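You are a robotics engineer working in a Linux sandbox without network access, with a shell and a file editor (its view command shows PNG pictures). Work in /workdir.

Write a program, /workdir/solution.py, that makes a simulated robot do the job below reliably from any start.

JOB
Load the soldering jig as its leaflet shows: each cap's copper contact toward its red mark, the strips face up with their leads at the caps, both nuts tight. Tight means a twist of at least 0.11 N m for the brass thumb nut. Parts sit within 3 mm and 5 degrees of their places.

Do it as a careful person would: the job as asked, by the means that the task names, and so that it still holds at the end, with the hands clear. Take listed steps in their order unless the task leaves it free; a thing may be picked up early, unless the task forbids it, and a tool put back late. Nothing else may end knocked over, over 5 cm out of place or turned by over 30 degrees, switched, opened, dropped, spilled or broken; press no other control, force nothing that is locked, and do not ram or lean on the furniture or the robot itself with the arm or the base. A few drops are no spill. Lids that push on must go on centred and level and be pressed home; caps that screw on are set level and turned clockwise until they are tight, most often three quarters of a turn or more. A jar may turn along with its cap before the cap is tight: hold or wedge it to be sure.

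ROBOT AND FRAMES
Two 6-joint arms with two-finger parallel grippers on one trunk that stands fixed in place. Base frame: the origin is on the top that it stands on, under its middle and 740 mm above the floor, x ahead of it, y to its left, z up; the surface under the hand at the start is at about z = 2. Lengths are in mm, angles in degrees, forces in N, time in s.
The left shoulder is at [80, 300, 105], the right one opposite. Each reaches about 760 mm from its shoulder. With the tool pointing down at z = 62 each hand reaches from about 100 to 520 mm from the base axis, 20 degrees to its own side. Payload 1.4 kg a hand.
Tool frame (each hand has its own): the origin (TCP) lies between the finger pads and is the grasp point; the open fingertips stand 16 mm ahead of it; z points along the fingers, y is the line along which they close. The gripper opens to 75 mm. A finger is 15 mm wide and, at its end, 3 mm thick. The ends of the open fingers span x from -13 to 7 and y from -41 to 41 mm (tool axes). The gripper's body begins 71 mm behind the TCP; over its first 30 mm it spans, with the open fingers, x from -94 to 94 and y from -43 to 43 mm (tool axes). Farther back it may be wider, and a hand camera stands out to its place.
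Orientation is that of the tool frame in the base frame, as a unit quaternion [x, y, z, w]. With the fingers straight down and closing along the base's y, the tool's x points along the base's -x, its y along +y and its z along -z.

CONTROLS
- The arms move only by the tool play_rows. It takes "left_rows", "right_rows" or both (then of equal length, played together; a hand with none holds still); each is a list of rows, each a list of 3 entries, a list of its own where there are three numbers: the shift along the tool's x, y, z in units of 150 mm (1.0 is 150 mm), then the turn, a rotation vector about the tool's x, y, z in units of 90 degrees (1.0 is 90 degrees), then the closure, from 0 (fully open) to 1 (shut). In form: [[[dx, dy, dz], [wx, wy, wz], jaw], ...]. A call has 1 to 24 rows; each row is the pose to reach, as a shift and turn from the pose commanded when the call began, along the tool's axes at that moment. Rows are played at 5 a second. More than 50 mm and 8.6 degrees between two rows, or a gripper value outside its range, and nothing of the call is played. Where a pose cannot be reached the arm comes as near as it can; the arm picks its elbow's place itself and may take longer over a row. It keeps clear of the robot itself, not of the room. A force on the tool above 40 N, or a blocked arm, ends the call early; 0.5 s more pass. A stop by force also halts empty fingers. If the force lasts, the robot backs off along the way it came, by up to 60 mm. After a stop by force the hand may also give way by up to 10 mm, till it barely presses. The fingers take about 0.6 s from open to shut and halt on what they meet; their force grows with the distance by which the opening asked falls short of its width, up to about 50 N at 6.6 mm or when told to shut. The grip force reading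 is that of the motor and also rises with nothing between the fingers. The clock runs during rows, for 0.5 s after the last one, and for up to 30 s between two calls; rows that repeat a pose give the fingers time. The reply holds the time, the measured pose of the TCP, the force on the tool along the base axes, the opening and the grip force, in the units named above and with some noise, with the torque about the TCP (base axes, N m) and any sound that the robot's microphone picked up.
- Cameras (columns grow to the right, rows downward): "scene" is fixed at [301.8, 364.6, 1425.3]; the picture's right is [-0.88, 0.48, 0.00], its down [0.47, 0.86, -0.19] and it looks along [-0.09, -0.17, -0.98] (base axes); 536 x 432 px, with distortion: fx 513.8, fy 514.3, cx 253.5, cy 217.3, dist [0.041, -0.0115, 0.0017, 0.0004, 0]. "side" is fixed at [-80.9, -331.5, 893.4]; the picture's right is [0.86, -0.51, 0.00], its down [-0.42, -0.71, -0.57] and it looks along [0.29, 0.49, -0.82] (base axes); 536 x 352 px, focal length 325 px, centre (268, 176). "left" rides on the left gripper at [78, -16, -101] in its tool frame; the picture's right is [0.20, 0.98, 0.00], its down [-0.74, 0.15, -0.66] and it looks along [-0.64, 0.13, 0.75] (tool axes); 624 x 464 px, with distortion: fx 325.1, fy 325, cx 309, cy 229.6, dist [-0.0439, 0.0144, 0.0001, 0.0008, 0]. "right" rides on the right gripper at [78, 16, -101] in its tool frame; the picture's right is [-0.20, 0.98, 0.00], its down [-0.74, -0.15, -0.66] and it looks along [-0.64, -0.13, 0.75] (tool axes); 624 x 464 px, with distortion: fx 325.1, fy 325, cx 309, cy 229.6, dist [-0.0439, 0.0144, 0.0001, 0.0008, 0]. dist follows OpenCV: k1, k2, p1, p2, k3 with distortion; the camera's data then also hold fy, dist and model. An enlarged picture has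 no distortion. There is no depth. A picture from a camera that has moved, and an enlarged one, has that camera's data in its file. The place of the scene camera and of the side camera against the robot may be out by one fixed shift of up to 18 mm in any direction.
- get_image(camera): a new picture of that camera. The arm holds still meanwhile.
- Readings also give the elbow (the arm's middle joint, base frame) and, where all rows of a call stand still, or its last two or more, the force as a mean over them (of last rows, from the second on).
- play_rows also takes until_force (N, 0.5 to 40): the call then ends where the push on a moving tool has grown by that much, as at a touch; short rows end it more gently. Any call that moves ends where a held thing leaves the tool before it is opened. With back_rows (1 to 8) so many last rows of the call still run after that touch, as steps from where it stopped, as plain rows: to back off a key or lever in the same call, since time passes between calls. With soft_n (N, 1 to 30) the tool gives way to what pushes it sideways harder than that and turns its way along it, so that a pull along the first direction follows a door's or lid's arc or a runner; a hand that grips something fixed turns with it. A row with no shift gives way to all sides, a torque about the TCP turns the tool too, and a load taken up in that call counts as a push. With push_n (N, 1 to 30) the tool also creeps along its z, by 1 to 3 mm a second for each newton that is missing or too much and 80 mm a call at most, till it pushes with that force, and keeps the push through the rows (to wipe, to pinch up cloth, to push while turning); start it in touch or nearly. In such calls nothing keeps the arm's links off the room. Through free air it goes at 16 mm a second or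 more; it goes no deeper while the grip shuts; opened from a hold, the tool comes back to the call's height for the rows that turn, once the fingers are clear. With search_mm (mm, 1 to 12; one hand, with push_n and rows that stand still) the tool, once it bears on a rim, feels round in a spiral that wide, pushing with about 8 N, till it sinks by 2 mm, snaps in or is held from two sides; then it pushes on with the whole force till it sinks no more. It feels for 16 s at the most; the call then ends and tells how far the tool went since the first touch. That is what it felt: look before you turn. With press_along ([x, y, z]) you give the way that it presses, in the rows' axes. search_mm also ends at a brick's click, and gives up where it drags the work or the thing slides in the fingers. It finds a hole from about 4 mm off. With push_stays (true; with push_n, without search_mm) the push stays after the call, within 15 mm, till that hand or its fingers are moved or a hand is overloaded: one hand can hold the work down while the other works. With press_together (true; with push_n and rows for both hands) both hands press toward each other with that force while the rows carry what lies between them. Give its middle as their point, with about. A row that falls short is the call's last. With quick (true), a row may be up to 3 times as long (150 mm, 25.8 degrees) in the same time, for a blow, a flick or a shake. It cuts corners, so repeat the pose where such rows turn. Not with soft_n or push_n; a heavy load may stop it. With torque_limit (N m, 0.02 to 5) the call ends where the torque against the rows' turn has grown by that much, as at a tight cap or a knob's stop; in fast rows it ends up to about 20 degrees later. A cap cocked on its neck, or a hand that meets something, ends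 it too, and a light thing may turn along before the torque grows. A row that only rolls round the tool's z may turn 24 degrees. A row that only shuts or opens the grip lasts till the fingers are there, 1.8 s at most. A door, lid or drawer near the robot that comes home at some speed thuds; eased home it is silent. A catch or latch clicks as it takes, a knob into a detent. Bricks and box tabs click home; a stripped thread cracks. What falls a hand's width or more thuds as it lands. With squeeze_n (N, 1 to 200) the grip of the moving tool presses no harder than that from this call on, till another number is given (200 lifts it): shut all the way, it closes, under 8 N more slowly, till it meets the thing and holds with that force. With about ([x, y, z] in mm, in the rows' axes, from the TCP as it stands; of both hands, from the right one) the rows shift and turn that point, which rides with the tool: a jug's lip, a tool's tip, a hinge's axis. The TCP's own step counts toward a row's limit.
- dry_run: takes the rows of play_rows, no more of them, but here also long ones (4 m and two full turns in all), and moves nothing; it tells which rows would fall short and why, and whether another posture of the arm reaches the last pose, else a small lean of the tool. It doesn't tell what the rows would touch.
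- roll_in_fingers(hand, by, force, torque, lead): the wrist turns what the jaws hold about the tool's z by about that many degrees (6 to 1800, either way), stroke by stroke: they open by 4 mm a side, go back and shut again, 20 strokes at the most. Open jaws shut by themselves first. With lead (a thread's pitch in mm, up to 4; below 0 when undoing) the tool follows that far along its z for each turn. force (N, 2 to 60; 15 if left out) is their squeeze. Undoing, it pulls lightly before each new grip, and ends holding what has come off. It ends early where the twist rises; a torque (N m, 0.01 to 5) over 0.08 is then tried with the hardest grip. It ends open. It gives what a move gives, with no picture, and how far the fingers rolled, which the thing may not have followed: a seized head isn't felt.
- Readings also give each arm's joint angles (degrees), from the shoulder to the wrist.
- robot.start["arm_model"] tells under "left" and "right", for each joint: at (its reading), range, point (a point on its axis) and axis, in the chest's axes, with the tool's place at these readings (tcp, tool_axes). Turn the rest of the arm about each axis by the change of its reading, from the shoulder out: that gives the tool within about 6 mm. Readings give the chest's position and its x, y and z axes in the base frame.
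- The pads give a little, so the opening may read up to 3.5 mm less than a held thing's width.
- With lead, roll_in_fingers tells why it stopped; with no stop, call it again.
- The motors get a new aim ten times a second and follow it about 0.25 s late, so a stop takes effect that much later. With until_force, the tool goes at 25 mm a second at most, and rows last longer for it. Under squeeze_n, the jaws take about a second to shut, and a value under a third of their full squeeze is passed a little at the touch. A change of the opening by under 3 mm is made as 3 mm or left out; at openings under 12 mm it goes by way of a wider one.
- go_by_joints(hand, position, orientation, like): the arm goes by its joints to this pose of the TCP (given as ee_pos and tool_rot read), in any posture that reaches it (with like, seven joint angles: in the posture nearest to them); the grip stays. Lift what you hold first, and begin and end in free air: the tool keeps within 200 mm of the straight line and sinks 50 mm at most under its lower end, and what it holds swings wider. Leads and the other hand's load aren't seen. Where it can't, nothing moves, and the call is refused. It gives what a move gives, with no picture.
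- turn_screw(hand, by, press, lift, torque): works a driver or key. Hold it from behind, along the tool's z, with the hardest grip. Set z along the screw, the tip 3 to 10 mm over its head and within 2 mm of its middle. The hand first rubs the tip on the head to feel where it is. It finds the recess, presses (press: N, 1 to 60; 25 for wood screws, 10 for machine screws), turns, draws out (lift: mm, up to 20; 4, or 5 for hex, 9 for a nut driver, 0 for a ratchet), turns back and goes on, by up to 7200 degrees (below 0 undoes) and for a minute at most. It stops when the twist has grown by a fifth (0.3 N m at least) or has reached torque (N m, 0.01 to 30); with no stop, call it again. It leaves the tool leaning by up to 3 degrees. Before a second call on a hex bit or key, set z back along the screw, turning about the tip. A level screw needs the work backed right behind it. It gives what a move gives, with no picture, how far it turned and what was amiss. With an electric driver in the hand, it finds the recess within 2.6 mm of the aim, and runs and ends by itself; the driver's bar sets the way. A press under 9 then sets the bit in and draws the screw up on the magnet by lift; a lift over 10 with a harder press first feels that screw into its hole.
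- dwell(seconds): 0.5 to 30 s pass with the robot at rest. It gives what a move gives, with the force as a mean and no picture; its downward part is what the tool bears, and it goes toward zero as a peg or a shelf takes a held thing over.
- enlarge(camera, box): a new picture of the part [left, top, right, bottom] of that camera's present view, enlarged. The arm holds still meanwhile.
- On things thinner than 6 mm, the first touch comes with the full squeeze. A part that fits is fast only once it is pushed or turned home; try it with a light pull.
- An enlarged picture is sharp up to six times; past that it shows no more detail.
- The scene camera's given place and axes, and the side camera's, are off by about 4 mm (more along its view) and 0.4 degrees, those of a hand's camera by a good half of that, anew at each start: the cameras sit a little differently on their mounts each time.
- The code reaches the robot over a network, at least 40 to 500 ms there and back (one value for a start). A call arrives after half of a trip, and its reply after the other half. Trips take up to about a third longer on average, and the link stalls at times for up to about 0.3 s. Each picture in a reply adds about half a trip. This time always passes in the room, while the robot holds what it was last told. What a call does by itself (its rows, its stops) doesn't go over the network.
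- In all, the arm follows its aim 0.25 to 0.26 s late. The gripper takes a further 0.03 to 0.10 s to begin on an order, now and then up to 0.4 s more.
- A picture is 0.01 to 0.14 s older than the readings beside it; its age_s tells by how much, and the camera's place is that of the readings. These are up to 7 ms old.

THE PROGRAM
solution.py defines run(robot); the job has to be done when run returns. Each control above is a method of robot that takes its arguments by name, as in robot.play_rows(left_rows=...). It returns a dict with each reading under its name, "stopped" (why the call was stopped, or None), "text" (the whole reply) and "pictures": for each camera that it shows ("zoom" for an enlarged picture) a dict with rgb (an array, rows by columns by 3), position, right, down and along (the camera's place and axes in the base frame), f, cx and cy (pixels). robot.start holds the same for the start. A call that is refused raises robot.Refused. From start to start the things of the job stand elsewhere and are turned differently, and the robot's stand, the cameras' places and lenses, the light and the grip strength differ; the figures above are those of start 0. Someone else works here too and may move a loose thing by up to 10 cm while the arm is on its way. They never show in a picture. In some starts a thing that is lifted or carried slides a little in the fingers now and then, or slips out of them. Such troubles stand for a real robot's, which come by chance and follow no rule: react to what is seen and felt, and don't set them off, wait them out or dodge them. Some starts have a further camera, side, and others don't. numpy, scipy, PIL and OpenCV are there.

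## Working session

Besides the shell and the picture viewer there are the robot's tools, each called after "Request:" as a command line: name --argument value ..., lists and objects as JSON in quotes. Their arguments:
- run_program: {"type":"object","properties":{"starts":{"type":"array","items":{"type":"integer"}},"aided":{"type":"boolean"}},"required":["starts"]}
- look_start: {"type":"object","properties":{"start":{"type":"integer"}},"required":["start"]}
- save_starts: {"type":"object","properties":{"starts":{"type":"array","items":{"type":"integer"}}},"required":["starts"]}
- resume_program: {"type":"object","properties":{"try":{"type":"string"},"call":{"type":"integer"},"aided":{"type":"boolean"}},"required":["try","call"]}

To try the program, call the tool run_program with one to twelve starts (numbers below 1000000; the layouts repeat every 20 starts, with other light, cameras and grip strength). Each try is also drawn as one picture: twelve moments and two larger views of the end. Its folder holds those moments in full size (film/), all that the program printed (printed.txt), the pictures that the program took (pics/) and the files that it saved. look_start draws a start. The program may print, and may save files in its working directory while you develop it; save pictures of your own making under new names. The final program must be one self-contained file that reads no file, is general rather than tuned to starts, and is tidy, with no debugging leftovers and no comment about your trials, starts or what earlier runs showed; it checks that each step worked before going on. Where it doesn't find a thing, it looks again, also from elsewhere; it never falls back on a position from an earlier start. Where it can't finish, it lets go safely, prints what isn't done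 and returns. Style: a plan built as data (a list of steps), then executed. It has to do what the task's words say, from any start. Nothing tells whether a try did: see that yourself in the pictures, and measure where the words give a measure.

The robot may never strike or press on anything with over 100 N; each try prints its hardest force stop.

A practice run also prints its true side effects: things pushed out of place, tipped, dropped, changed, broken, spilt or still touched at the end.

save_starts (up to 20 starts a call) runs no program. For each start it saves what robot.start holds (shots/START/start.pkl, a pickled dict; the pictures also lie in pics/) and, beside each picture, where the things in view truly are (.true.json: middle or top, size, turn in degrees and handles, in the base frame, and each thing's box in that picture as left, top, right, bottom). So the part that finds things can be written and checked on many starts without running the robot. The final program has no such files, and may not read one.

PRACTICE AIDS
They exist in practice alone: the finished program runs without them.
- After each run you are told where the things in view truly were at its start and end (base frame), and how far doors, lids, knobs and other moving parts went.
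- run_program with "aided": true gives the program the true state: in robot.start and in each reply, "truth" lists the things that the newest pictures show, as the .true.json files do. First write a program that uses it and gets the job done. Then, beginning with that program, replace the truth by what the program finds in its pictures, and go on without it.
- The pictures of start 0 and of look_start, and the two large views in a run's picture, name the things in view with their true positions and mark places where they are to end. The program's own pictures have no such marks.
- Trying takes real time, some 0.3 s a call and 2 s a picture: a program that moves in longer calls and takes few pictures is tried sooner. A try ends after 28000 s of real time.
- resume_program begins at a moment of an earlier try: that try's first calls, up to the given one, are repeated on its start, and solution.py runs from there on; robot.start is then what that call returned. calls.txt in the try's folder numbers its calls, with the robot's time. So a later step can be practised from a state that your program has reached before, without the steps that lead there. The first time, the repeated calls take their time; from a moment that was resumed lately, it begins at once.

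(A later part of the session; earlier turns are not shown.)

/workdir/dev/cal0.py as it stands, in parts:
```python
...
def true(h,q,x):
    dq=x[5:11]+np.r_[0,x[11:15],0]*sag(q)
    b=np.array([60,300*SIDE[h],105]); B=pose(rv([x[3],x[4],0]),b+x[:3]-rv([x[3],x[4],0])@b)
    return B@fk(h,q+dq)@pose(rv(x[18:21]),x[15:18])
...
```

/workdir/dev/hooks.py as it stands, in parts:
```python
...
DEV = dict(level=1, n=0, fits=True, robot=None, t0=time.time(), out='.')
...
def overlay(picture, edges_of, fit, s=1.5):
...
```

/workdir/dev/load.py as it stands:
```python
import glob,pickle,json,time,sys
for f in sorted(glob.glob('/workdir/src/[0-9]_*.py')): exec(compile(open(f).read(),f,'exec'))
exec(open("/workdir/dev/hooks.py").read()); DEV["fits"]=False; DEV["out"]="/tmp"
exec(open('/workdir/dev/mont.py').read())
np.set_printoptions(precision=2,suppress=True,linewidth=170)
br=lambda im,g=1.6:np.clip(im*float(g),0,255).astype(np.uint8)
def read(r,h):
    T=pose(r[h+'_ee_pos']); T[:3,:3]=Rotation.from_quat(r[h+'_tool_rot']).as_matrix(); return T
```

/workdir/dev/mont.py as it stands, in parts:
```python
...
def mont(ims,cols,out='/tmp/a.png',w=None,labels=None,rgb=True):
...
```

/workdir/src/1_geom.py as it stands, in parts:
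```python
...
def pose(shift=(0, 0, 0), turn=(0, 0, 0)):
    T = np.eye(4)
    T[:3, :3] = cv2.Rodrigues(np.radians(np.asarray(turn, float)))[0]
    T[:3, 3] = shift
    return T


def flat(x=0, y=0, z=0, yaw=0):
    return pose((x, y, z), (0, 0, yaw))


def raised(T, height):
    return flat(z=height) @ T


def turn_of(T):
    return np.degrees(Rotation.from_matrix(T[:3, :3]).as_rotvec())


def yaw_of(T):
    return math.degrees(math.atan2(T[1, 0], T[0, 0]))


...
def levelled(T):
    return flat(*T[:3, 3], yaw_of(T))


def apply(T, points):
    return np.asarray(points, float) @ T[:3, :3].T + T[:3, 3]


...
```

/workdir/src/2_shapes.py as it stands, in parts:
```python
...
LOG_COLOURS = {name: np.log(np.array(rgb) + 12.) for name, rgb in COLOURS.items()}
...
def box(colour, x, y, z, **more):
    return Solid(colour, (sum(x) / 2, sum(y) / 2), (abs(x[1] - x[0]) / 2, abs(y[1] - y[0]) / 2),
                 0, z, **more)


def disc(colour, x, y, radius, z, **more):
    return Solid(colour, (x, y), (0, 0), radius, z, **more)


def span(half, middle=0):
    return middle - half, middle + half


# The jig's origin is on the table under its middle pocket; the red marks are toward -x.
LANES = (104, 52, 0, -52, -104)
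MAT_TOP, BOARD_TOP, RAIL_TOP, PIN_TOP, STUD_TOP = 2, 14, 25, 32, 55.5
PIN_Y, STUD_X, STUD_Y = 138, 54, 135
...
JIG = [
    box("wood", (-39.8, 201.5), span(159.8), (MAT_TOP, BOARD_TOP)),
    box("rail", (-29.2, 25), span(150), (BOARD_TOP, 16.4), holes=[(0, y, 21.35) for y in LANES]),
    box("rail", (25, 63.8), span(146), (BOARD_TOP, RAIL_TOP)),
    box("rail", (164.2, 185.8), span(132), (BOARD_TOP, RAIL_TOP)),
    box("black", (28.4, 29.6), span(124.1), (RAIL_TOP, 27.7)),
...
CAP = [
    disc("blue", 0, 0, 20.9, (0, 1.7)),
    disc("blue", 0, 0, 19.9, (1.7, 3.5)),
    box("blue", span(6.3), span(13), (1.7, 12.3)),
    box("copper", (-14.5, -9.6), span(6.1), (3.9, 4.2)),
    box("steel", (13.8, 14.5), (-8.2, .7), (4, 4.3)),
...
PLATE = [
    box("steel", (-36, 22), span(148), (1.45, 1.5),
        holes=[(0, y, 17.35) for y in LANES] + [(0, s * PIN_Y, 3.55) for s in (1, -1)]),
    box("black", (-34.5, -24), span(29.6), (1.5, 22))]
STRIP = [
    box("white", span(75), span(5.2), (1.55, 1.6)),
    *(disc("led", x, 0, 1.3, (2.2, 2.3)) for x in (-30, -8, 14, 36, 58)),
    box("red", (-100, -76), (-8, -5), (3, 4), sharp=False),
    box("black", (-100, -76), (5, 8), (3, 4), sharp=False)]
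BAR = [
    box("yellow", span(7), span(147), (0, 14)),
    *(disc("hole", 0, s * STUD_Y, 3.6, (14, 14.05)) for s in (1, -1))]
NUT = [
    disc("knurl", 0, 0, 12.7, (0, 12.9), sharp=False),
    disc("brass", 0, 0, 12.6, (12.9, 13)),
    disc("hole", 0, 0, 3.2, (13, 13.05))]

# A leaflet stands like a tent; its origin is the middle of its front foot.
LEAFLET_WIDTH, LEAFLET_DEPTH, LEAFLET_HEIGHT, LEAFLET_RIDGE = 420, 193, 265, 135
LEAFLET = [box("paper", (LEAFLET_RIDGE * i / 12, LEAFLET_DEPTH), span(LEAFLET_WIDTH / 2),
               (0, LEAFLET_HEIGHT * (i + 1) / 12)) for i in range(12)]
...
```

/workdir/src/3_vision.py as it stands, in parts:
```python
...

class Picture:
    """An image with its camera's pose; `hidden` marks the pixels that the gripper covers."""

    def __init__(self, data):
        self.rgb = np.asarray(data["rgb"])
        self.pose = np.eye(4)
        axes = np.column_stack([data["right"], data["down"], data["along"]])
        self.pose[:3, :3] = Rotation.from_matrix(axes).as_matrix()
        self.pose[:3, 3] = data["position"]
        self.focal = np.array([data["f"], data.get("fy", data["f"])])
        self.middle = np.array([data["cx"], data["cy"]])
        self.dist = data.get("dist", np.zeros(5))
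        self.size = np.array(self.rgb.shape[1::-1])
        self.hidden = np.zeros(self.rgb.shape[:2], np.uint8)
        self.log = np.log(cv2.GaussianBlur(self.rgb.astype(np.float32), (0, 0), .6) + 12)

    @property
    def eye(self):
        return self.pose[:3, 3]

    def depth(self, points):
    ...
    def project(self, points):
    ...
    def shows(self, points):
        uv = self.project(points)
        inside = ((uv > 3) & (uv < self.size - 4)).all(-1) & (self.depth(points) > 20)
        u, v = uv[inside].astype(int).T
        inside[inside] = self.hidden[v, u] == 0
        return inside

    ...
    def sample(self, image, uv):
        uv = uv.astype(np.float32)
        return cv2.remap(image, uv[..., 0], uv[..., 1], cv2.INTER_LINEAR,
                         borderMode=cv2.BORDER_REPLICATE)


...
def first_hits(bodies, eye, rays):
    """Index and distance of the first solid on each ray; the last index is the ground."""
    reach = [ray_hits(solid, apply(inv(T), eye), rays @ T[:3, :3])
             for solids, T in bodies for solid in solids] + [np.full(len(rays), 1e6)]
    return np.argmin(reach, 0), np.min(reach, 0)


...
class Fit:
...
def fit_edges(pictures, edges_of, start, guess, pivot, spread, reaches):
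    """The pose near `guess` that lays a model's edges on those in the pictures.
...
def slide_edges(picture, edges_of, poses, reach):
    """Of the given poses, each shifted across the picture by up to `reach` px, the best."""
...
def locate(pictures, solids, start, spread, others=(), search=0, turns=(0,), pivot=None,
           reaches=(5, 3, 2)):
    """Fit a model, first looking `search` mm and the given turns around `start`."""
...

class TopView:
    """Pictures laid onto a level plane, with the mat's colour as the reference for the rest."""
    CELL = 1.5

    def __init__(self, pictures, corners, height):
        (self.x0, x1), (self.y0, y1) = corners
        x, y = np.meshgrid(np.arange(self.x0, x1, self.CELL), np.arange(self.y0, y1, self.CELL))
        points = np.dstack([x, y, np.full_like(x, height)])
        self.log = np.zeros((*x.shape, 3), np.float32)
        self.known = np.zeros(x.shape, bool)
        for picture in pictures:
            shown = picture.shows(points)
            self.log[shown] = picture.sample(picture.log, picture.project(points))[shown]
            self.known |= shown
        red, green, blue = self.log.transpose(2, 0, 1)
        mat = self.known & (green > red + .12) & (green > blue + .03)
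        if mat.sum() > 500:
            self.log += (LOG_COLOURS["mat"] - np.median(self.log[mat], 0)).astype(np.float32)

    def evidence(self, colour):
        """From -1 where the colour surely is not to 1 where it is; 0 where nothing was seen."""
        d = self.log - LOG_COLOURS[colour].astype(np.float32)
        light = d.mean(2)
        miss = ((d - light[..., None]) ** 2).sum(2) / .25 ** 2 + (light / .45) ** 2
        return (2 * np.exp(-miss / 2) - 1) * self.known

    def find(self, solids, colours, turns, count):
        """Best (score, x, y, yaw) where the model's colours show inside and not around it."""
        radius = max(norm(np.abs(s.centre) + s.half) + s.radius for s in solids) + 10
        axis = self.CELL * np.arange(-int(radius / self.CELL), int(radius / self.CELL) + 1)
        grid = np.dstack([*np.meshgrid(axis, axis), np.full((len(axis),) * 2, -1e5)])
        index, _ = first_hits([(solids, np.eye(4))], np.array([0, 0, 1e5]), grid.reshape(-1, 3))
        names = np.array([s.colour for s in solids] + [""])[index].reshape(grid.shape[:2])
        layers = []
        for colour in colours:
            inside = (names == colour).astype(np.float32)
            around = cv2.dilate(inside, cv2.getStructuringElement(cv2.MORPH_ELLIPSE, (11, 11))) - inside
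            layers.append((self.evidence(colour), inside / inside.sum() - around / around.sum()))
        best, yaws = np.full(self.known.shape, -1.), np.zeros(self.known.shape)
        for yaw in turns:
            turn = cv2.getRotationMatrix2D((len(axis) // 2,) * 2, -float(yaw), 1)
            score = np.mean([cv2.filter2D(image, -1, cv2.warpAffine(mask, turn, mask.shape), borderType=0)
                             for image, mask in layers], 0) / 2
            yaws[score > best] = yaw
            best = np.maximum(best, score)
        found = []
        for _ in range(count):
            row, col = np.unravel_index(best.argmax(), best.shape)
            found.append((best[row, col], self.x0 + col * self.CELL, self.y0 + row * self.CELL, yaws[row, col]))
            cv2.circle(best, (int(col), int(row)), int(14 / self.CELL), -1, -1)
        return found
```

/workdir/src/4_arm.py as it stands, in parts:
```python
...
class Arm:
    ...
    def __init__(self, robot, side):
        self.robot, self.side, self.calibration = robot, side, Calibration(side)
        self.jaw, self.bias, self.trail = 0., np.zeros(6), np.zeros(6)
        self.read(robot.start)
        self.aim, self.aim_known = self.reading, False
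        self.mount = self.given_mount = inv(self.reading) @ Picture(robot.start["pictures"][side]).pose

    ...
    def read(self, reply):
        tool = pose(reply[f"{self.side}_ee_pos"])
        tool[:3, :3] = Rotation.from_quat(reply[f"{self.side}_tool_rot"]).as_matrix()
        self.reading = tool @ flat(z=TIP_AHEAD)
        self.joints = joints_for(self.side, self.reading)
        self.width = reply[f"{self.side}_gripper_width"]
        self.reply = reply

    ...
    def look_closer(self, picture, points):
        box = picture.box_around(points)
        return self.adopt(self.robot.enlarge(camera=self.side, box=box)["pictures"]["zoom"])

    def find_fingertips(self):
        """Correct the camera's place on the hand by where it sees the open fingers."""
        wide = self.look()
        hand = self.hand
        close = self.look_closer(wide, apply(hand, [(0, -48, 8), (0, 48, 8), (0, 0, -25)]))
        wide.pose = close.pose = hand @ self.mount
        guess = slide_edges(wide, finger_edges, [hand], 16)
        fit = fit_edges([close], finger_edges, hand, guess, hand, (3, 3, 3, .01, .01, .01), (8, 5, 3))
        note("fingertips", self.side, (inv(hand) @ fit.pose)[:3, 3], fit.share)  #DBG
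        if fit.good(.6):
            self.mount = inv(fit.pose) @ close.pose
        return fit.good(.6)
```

View /tmp/a.png

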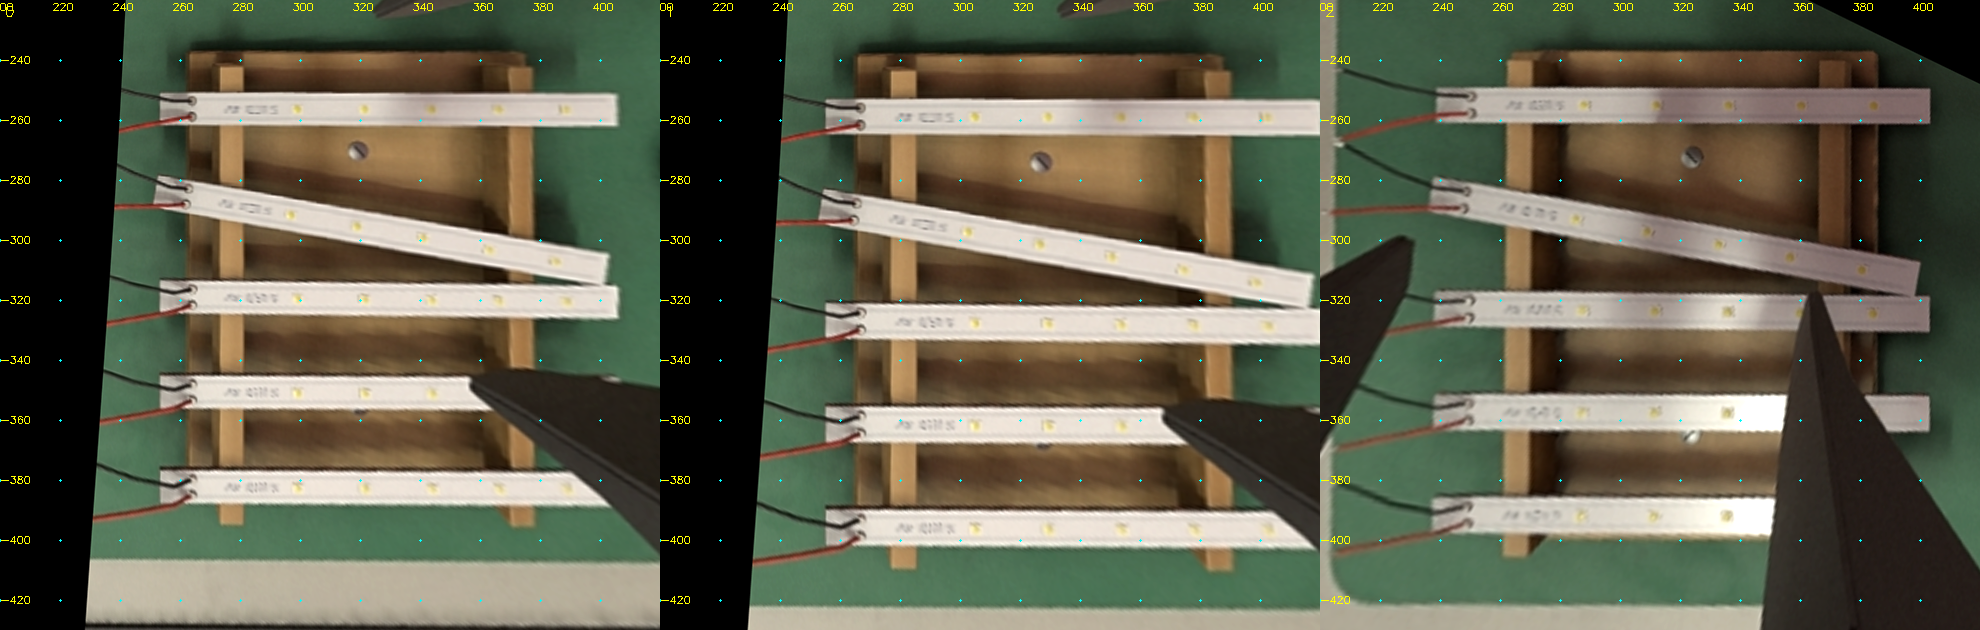

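```bash
cd /workdir; python3 - <<'E'
s=open('/workdir/src/4_arm.py').read()
s=s.replace('''        close = self.look_closer(wide, apply(hand, [(0, -48, 8), (0, 48, 8), (0, 0, -25)]))
        wide.pose = close.pose = hand @ self.mount
        guess = slide_edges(wide, finger_edges, [hand], 16)
        fit = fit_edges([close], finger_edges, hand, guess, hand, (3, 3, 3, .01, .01, .01), (8, 5, 3))
''','''        close = self.look_closer(wide, apply(hand, [(0, -56, -25), (0, 56, -25), (0, 0, 8)]))
        wide.pose = close.pose = hand @ self.mount
        fit = Fit(slide_edges(wide, finger_edges, [hand], 16))
        for picture in (wide, close):
            fit = fit_edges([picture], finger_edges, hand, fit.pose, hand, (3, 3, 3, .01, .01, .01), (5, 3))
''')
open('/workdir/src/4_arm.py','w').write(s)
s=open('/workdir/src/2_shapes.py').read()
s=s.replace('''
# A leaflet stands''','''RACK = [
    box("wood", (-64, 57), span(80), (MAT_TOP, 8)),
    *(box("wood", span(4, x), span(76), (8, RACK_TOP)) for x in (-51, 45))]

# A leaflet stands''').replace("MAT_TOP, BOARD_TOP, RAIL_TOP, PIN_TOP, STUD_TOP = 2, 14, 25, 32, 55.5","MAT_TOP, BOARD_TOP, RACK_TOP, RAIL_TOP, PIN_TOP, STUD_TOP = 2, 14, 24, 25, 32, 55.5")
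s=s[:s.index("LEAFLET = [")]+'''LEAFLET = [box("paper", (LEAFLET_RIDGE * i / 12 - 8, LEAFLET_DEPTH + 8), span(LEAFLET_WIDTH / 2 + 10),
               (0, LEAFLET_HEIGHT * (i + 1) / 12 + 5)) for i in range(12)]
# The robot's own feet and post, and the neighbouring work places to either side of the jig.
ROBOT = [disc("black", 0, 0, 50, (0, 900)), *(disc("black", 60, s * 300, 55, (0, 170)) for s in (1, -1))]
NEIGHBOURS = [box("black", (220, 500), (490, 900), (0, 110)),
              box("black", (-15, 500), (-500, -900), (0, 40)),
              box("black", (10, 500), (-680, -900), (0, 170)),
              box("black", (240, 500), (-490, -900), (0, 275))]


'''
open('/workdir/src/2_shapes.py','w').write(s)
s=open('/workdir/src/3_vision.py').read()
a=s.index('class TopView')
s=s[:a]+'''class TopView:
    """Pictures laid onto a level plane, with the mat's colour as the reference for the rest."""

    def __init__(self, pictures, frame, corners, height, cell):
        self.frame, self.cell, self.corner = frame, cell, np.array(corners)[:, 0]
        x, y = np.meshgrid(*(np.arange(*ends, cell) for ends in corners))
        points = apply(frame, np.dstack([x, y, np.full(x.shape, height)]))
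        self.log = np.zeros((*x.shape, 3), np.float32)
        self.known = np.zeros(x.shape, bool)
        for picture in pictures:
            shown = picture.shows(points) & ~self.known
            self.log[shown] = (picture.sample(picture.log, picture.project(points)) - picture.cast)[shown]
            self.known |= shown

    def evidence(self, colour):
        return colour_evidence(self.log, colour) * self.known

    def find(self, solids, colours, turns, count):
        """The best (score, pose) where the model's colours show inside and not around it."""
        radius = int((max(norm(np.abs(s.centre) + s.half) + s.radius for s in solids) + 10) / self.cell)
        axis = self.cell * np.arange(-radius, radius + 1)
        grid = np.dstack([*np.meshgrid(axis, axis), np.full((len(axis),) * 2, -1e5)])
        index, _ = first_hits([(solids, np.eye(4))], np.array([0, 0, 1e5]), grid.reshape(-1, 3))
        names = np.array([s.colour for s in solids] + [""])[index].reshape(grid.shape[:2])
        ring = cv2.getStructuringElement(cv2.MORPH_ELLIPSE, (2 * round(7 / self.cell) + 1,) * 2)
        layers = []
        for colour in colours:
            inside = (names == colour).astype(np.float32)
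            around = cv2.dilate(inside, ring) - inside
            layers.append((self.evidence(colour), inside / inside.sum() - around / around.sum()))
        best, yaws = np.full(self.known.shape, -1.), np.zeros(self.known.shape)
        for yaw in turns:
            turn = cv2.getRotationMatrix2D((radius, radius), -float(yaw), 1)
            score = np.mean([cv2.filter2D(image, -1, cv2.warpAffine(mask, turn, mask.shape), borderType=0)
                             for image, mask in layers], 0)
            yaws[score > best] = yaw
            best = np.maximum(best, score)
        found = []
        for _ in range(count):
            row, col = np.unravel_index(best.argmax(), best.shape)
            place = flat(*self.corner + self.cell * np.array([col, row]), 0, yaws[row, col])
            found.append((best[row, col], self.frame @ place))
            body = cv2.boxPoints(((float(col), float(row)), footprint(solids) / self.cell + 4, yaws[row, col]))
            cv2.fillConvexPoly(best, body.round().astype(np.int32), -1)
        return found


'''
s=s.replace('''class Picture:
''','''def colour_evidence(log, colour):
    """From 0 where the colour surely is not to 1 where it is; shade counts less than hue."""
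    change = log - LOG_COLOURS[colour].astype(np.float32)
    light = change.mean(-1)
    return np.exp(-(((change - light[..., None]) ** 2).sum(-1) / .25 ** 2 + (light / .45) ** 2) / 2)


class Picture:
''').replace('''(0, 0), .6) + 12)
''','''(0, 0), .6) + 12)
        coarse = self.log[::4, ::4]
        red, green, blue = coarse.transpose(2, 0, 1)
        mat = coarse[(green > red + .12) & (green > blue + .03)]
        self.cast = np.float32(np.median(mat, 0) - LOG_COLOURS["mat"] if len(mat) > 100 else 0)
''')
open('/workdir/src/3_vision.py','w').write(s)
s=open('/workdir/src/2_shapes.py').read()
s=s.replace('''

# The jig's origin''','''

def footprint(solids):
    """Length and width of a model's main body."""
    return 2 * (np.array(solids[0].half) + solids[0].radius)


# The jig's origin''')
open('/workdir/src/2_shapes.py','w').write(s)
E
cat > /tmp/t.py <<'E'
exec(open('dev/load.py').read())
def truth(s):
    return json.load(open(f'shots/{s}/pics/000_scene.true.json'))['things']
for s in range(10):
    log=pickle.load(open(f'runs/009_start{s}/log.pkl','rb')); t0=time.time()
    p=Picture(log[9][2]['pictures']['scene']); Z=[Picture(l[2]['pictures']['zoom']) for l in log[10:]]
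    (sc,T),(sc2,_)=TopView([p],np.eye(4),((50,750),(-500,700)),BOARD_TOP,4).find(JIG,('wood','rail'),range(-30,31,3),2)
    f=locate([p],JIG,T,(20,20,20,.4,.4,4),search=10)
    f2=locate(Z,JIG,f.pose,(20,20,20,.4,.4,4))
    J=levelled(f2.pose); J[2,3]=0; C=J@inv(f2.pose)
    for z in Z: z.pose=C@z.pose
    print(s,'jig %.2f %.2f'%(sc,sc2),T[:2,3],f.pose[:3,3],'%.2f'%f.share,f2.pose[:3,3],turn_of(f2.pose),'%.2f'%f2.share,'%.1fs'%(time.time()-t0))
    for name,sol,col,z,top,turns,n,cell in (('cap',CAP,('blue',),2,4,(0,),5,2),('plate',PLATE,('steel',),2,1.5,range(0,360,4),1,3),('strip',STRIP,('white',),24,1.6,range(0,180,3),5,2),('bar',BAR,('yellow',),2,12,range(0,180,2),1,3),('nut',NUT,('brass',),2,13,(0,),2,2)):
        t0=time.time(); F=TopView(Z,J,((-130,480),(-520,520)),z+top,cell).find(sol,col,turns,n+2); t1=time.time(); o=[]
        for sc,T in F:
            f=locate(Z,sol,raised(T,z),(5,5,1,.2,.2,4),[(JIG,J)],reaches=(4,2)); o.append('%.2f/%.2f'%(sc,f.share)+('(%d %d %d)'%(*f.pose[:2,3],yaw_of(f.pose)) if s<2 else ''))
        print('   ',name,*o[:n],'|',*o[n:],'%.1f %.1fs'%(t1-t0,time.time()-t1))
E
python3 /tmp/t.py
```

```text
0 jig 0.34 0.10 [218. 144.] [219.23 144.88  10.27] 0.76 [218.49 146.02  11.37] [0.18 0.14 0.04] 0.73 0.4s
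    cap 0.42/0.43(309 551 1) 0.42/0.48(293 459 -1) 0.41/0.32(214 523 0) 0.41/0.38(213 449 -1) 0.32/0.35(514 457 0) | 0.04/0.11(639 39 0) 0.02/0.10(515 433 0) 0.2 0.4s
    plate 0.64/0.96(363 359 87) | 0.29/0.40(207 367 87) 0.28/0.48(519 351 87) 0.3 0.2s
    strip 0.85/0.97(286 -107 0) 0.84/0.98(286 -170 0) 0.82/0.96(287 -201 0) 0.81/0.96(286 -139 0) 0.78/0.95(287 -232 0) | 0.49/0.34(662 205 94) 0.48/0.32(670 95 94) 0.5 0.3s
    bar 0.32/0.71(171 -29 1) | 0.16/0.23(166 127 1) 0.13/0.36(174 -184 0) 0.3 0.1s
    nut 0.71/0.99(381 -35 0) 0.70/1.00(444 -177 0) | 0.36/0.51(167 105 0) 0.31/0.09(173 -51 0) 0.2 0.1s
1 jig 0.28 0.11 [274. -12.] [274.73  -9.58   6.21] 0.74 [274.26  -8.12   8.25] [ 0.12 -0.06  0.72] 0.74 0.4s
    cap 0.41/0.56(340 328 -6) 0.38/0.34(275 410 -5) 0.36/0.37(264 338 0) 0.34/0.56(445 293 2) 0.33/0.40(408 419 0) | 0.04/0.11(420 292 0) 0.04/0.13(733 -50 0) 0.1 0.4s
    plate 0.55/1.00(381 215 90) | 0.32/0.45(537 217 90) 0.27/0.35(225 213 90) 0.3 0.2s
    strip 0.82/0.94(345 -261 0) 0.82/0.98(346 -323 0) 0.78/0.93(346 -354 0) 0.78/0.97(346 -292 0) 0.75/0.94(347 -385 0) | 0.51/0.36(358 234 0) 0.49/0.34(452 235 0) 0.5 0.3s
    bar 0.24/1.00(395 -182 91) | 0.16/0.52(549 -179 91) 0.06/0.10(590 -165 98) 0.3 0.1s
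    nut 0.70/0.98(557 -274 0) 0.61/0.99(473 -254 0) | 0.39/0.65(530 -180 0) 0.31/0.23(512 -180 0) 0.2 0.1s
2 jig 0.43 0.12 [258. 176.] [255.24 174.35   1.5 ] 0.86 [253.86 173.75   2.14] [-0.29  0.3   0.24] 0.92 0.4s
    cap 0.49/0.79 0.47/0.49 0.44/0.56 0.41/0.46 0.38/0.47 | 0.05/0.07 0.04/0.14 0.2 0.3s
    plate 0.61/0.96 | 0.31/0.02 0.28/0.29 0.3 0.2s
    strip 0.89/1.00 0.89/1.00 0.86/1.00 0.79/1.00 0.78/1.00 | 0.51/0.31 0.48/0.32 0.5 0.3s
    bar 0.56/1.00 | 0.30/0.51 0.19/0.57 0.3 0.1s
    nut 0.77/1.00 0.75/1.00 | 0.39/0.51 0.38/0.52 0.2 0.1s
3 jig 0.39 0.12 [250. 148.] [248.62 142.84   9.76] 0.84 [248.64 141.95   9.18] [-0.11  0.1   0.1 ] 0.95 0.4s
    cap 0.49/0.59 0.49/0.49 0.48/0.47 0.46/0.49 0.45/0.52 | 0.07/0.06 0.07/0.06 0.2 0.4s
    plate 0.62/0.99 | 0.31/0.48 0.30/0.52 0.3 0.2s
    strip 0.86/0.79 0.86/0.82 0.81/0.78 0.80/0.78 0.80/0.79 | 0.49/0.33 0.43/0.32 0.5 0.3s
    bar 0.80/0.98 | 0.35/0.61 0.34/0.55 0.3 0.1s
    nut 0.70/0.98 0.66/1.00 | 0.42/0.60 0.41/0.54 0.2 0.1s
4 jig 0.33 0.11 [198. 132.] [199.39 132.02  13.11] 0.80 [198.76 132.65  12.58] [ 0.13  0.6  -0.06] 0.76 0.4s
    cap 0.45/0.77 0.40/0.42 0.40/0.37 0.40/0.37 0.39/0.38 | 0.02/0.07 0.02/0.05 0.2 0.4s
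    plate 0.58/0.95 | 0.29/0.49 0.27/0.39 0.3 0.2s
    strip 0.84/0.92 0.84/0.92 0.81/0.96 0.79/0.93 0.77/0.92 | 0.49/0.35 0.46/0.37 0.5 0.4s
    bar 0.32/1.00 | 0.19/0.56 0.10/0.16 0.3 0.2s
    nut 0.69/1.00 0.64/0.92 | 0.38/0.68 0.34/0.18 0.2 0.2s
5 jig 0.38 0.12 [250.   4.] [252.48   1.49   7.53] 0.80 [253.54   1.98   8.32] [ 0.18  0.26 -0.02] 0.78 0.4s
    cap 0.44/0.76 0.42/0.44 0.41/0.46 0.36/0.32 0.33/0.35 | 0.04/0.04 0.03/0.19 0.2 0.4s
    plate 0.57/1.00 | 0.31/0.01 0.29/0.48 0.3 0.2s
    strip 0.85/0.99 0.83/1.00 0.78/1.00 0.75/1.00 0.65/1.00 | 0.52/0.26 0.48/0.36 0.6 0.3s
    bar 0.49/0.99 | 0.22/0.49 0.19/0.47 0.3 0.1s
    nut 0.74/1.00 0.65/0.78 | 0.41/0.45 0.38/0.49 0.2 0.1s
6 jig 0.39 0.12 [254. 196.] [254.33 196.     3.44] 0.86 [252.59 195.83   4.82] [-0.27  0.52  0.01] 0.90 0.4s
    cap 0.48/0.39 0.46/0.81 0.45/0.60 0.43/0.43 0.43/0.46 | 0.04/0.20 0.03/0.16 0.2 0.4s
    plate 0.59/0.97 | 0.31/0.49 0.30/0.43 0.3 0.2s
    strip 0.85/0.90 0.85/0.91 0.81/0.90 0.81/0.89 0.81/0.87 | 0.51/0.28 0.50/0.36 0.5 0.3s
    bar 0.53/0.81 | 0.25/0.39 0.11/0.09 0.3 0.1s
    nut 0.79/1.00 0.75/0.99 | 0.42/0.56 0.42/0.14 0.2 0.1s
7 jig 0.38 0.12 [250.   0.] [252.72   0.47  14.18] 0.74 [253.18   1.02  14.28] [-0.06  0.34 -0.04] 0.79 0.4s
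    cap 0.50/0.77 0.49/0.76 0.41/0.49 0.39/0.41 0.35/0.39 | 0.06/0.07 0.06/0.07 0.1 0.4s
    plate 0.63/0.99 | 0.34/0.30 0.29/0.01 0.3 0.2s
    strip 0.85/1.00 0.85/1.00 0.80/1.00 0.79/1.00 0.78/1.00 | 0.45/0.00 0.44/0.38 0.6 0.3s
    bar 0.52/0.60 | 0.25/0.28 0.18/0.24 0.3 0.1s
    nut 0.76/1.00 0.71/1.00 | 0.40/0.52 0.34/0.49 0.2 0.1s
8 jig 0.37 0.11 [206. 132.] [203.19 134.94  17.56] 0.79 [201.85 134.94  16.58] [-0.44  0.61 -0.04] 0.82 0.4s
    cap 0.46/0.46 0.46/0.60 0.42/0.46 0.36/0.49 0.34/0.47 | 0.05/0.14 0.03/0.11 0.2 0.4s
    plate 0.63/0.96 | 0.33/0.49 0.27/0.50 0.3 0.2s
    strip 0.86/0.92 0.85/0.91 0.82/0.90 0.79/0.86 0.78/0.90 | 0.48/0.11 0.47/0.32 0.5 0.3s
    bar 0.56/0.97 | 0.27/0.52 0.20/0.44 0.3 0.1s
    nut 0.74/1.00 0.71/1.00 | 0.42/0.59 0.39/0.53 0.1 0.1s
9 jig 0.42 0.12 [262. 132.] [259.16 130.48   8.53] 0.86 [258.08 129.17  10.68] [-0.27  0.43 -0.19] 0.92 0.3s
    cap 0.51/0.84 0.50/0.50 0.46/0.39 0.45/0.30 0.43/0.47 | 0.05/0.07 0.05/0.06 0.1 0.4s
    plate 0.58/1.00 | 0.32/0.42 0.29/0.54 0.3 0.2s
    strip 0.84/0.75 0.83/0.74 0.83/0.73 0.83/0.75 0.79/0.71 | 0.48/0.33 0.45/0.75 0.5 0.3s
    bar 0.70/0.91 | 0.34/0.57 0.30/0.54 0.3 0.1s
    nut 0.72/1.00 0.72/1.00 | 0.40/0.53 0.40/0.46 0.1 0.1s
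```

```bash
cd /workdir; cat > /tmp/t.py <<'E'
exec(open('dev/load.py').read())
ims=[]
def crop(sol,n=1):
    P,eo,f=DEV['last']; P=sorted(P,key=lambda p:-len(eo(p,f.pose).uv))
    for p in P[:n]:
        im=overlay(p,eo,f,2.5); uv=eo(p,f.pose).uv*2.5; a=np.maximum(uv.min(0)-20,0).astype(int); b=(uv.max(0)+20).astype(int); ims.append(im[a[1]:b[1],a[0]:b[0]])
for s in (0,9,7):
    log=pickle.load(open(f'runs/009_start{s}/log.pkl','rb')); t0=time.time()
    p=Picture(log[9][2]['pictures']['scene']); Z=[Picture(l[2]['pictures']['zoom']) for l in log[10:]]
    (sc,T),=TopView([p],np.eye(4),((50,750),(-500,700)),BOARD_TOP,4).find(JIG,('wood','rail'),range(-30,31,3),1)
    f=locate([p],JIG,T,(20,20,20,.4,.4,4),search=10)
    f2=locate(Z,JIG,f.pose,(20,20,20,.4,.4,4)); crop(JIG)
    J=levelled(f2.pose); J[2,3]=0; C=J@inv(f2.pose)
    for z in Z: z.pose=C@z.pose
    for name,sol,col,z,top,turns,n,cell in (('strip',STRIP,('white',),24,1.6,range(0,180,3),5,2),('bar',BAR,('yellow',),2,12,range(0,180,2),1,3)):
        sc,T=TopView(Z,J,((-130,480),(-520,520)),z+top,cell).find(sol,col,turns,1)[0]
        f=locate(Z,sol,raised(T,z),(5,5,1,.2,.2,4),[(JIG,J)],reaches=(4,2)); crop(sol)
mont(ims,3,w=660)
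E
python3 /tmp/t.py; python3 - <<'E'
import json,glob,collections
d=collections.defaultdict(set)
for f in glob.glob('/workdir/shots/*/pics/*.true.json'):
    for t in json.load(open(f))['things']: d[t['name']].add(tuple(t['size']))
print(dict(d))
E
```

```text
{'blue switch cap': {(42.0, 42.0, 13.0)}, 'short led strip': {(177.0, 22.0, 6.0)}, 'keeper plate': {(296.0, 58.0, 21.0)}, 'pressure bar': {(294.0, 14.0, 14.0)}, 'brass thumb nut': {(26.0, 26.0, 13.0)}, 'scrap tray': {(120.0, 100.0, 28.0)}, 'reflector': {(44.0, 44.0, 28.0)}, 'jig leaflet': {(420.0, 193.0, 265.0)}, 'carton of jig spares': {(200.0, 260.0, 100.0)}, 'flashlight': {(56.0, 56.0, 118.0)}}
```

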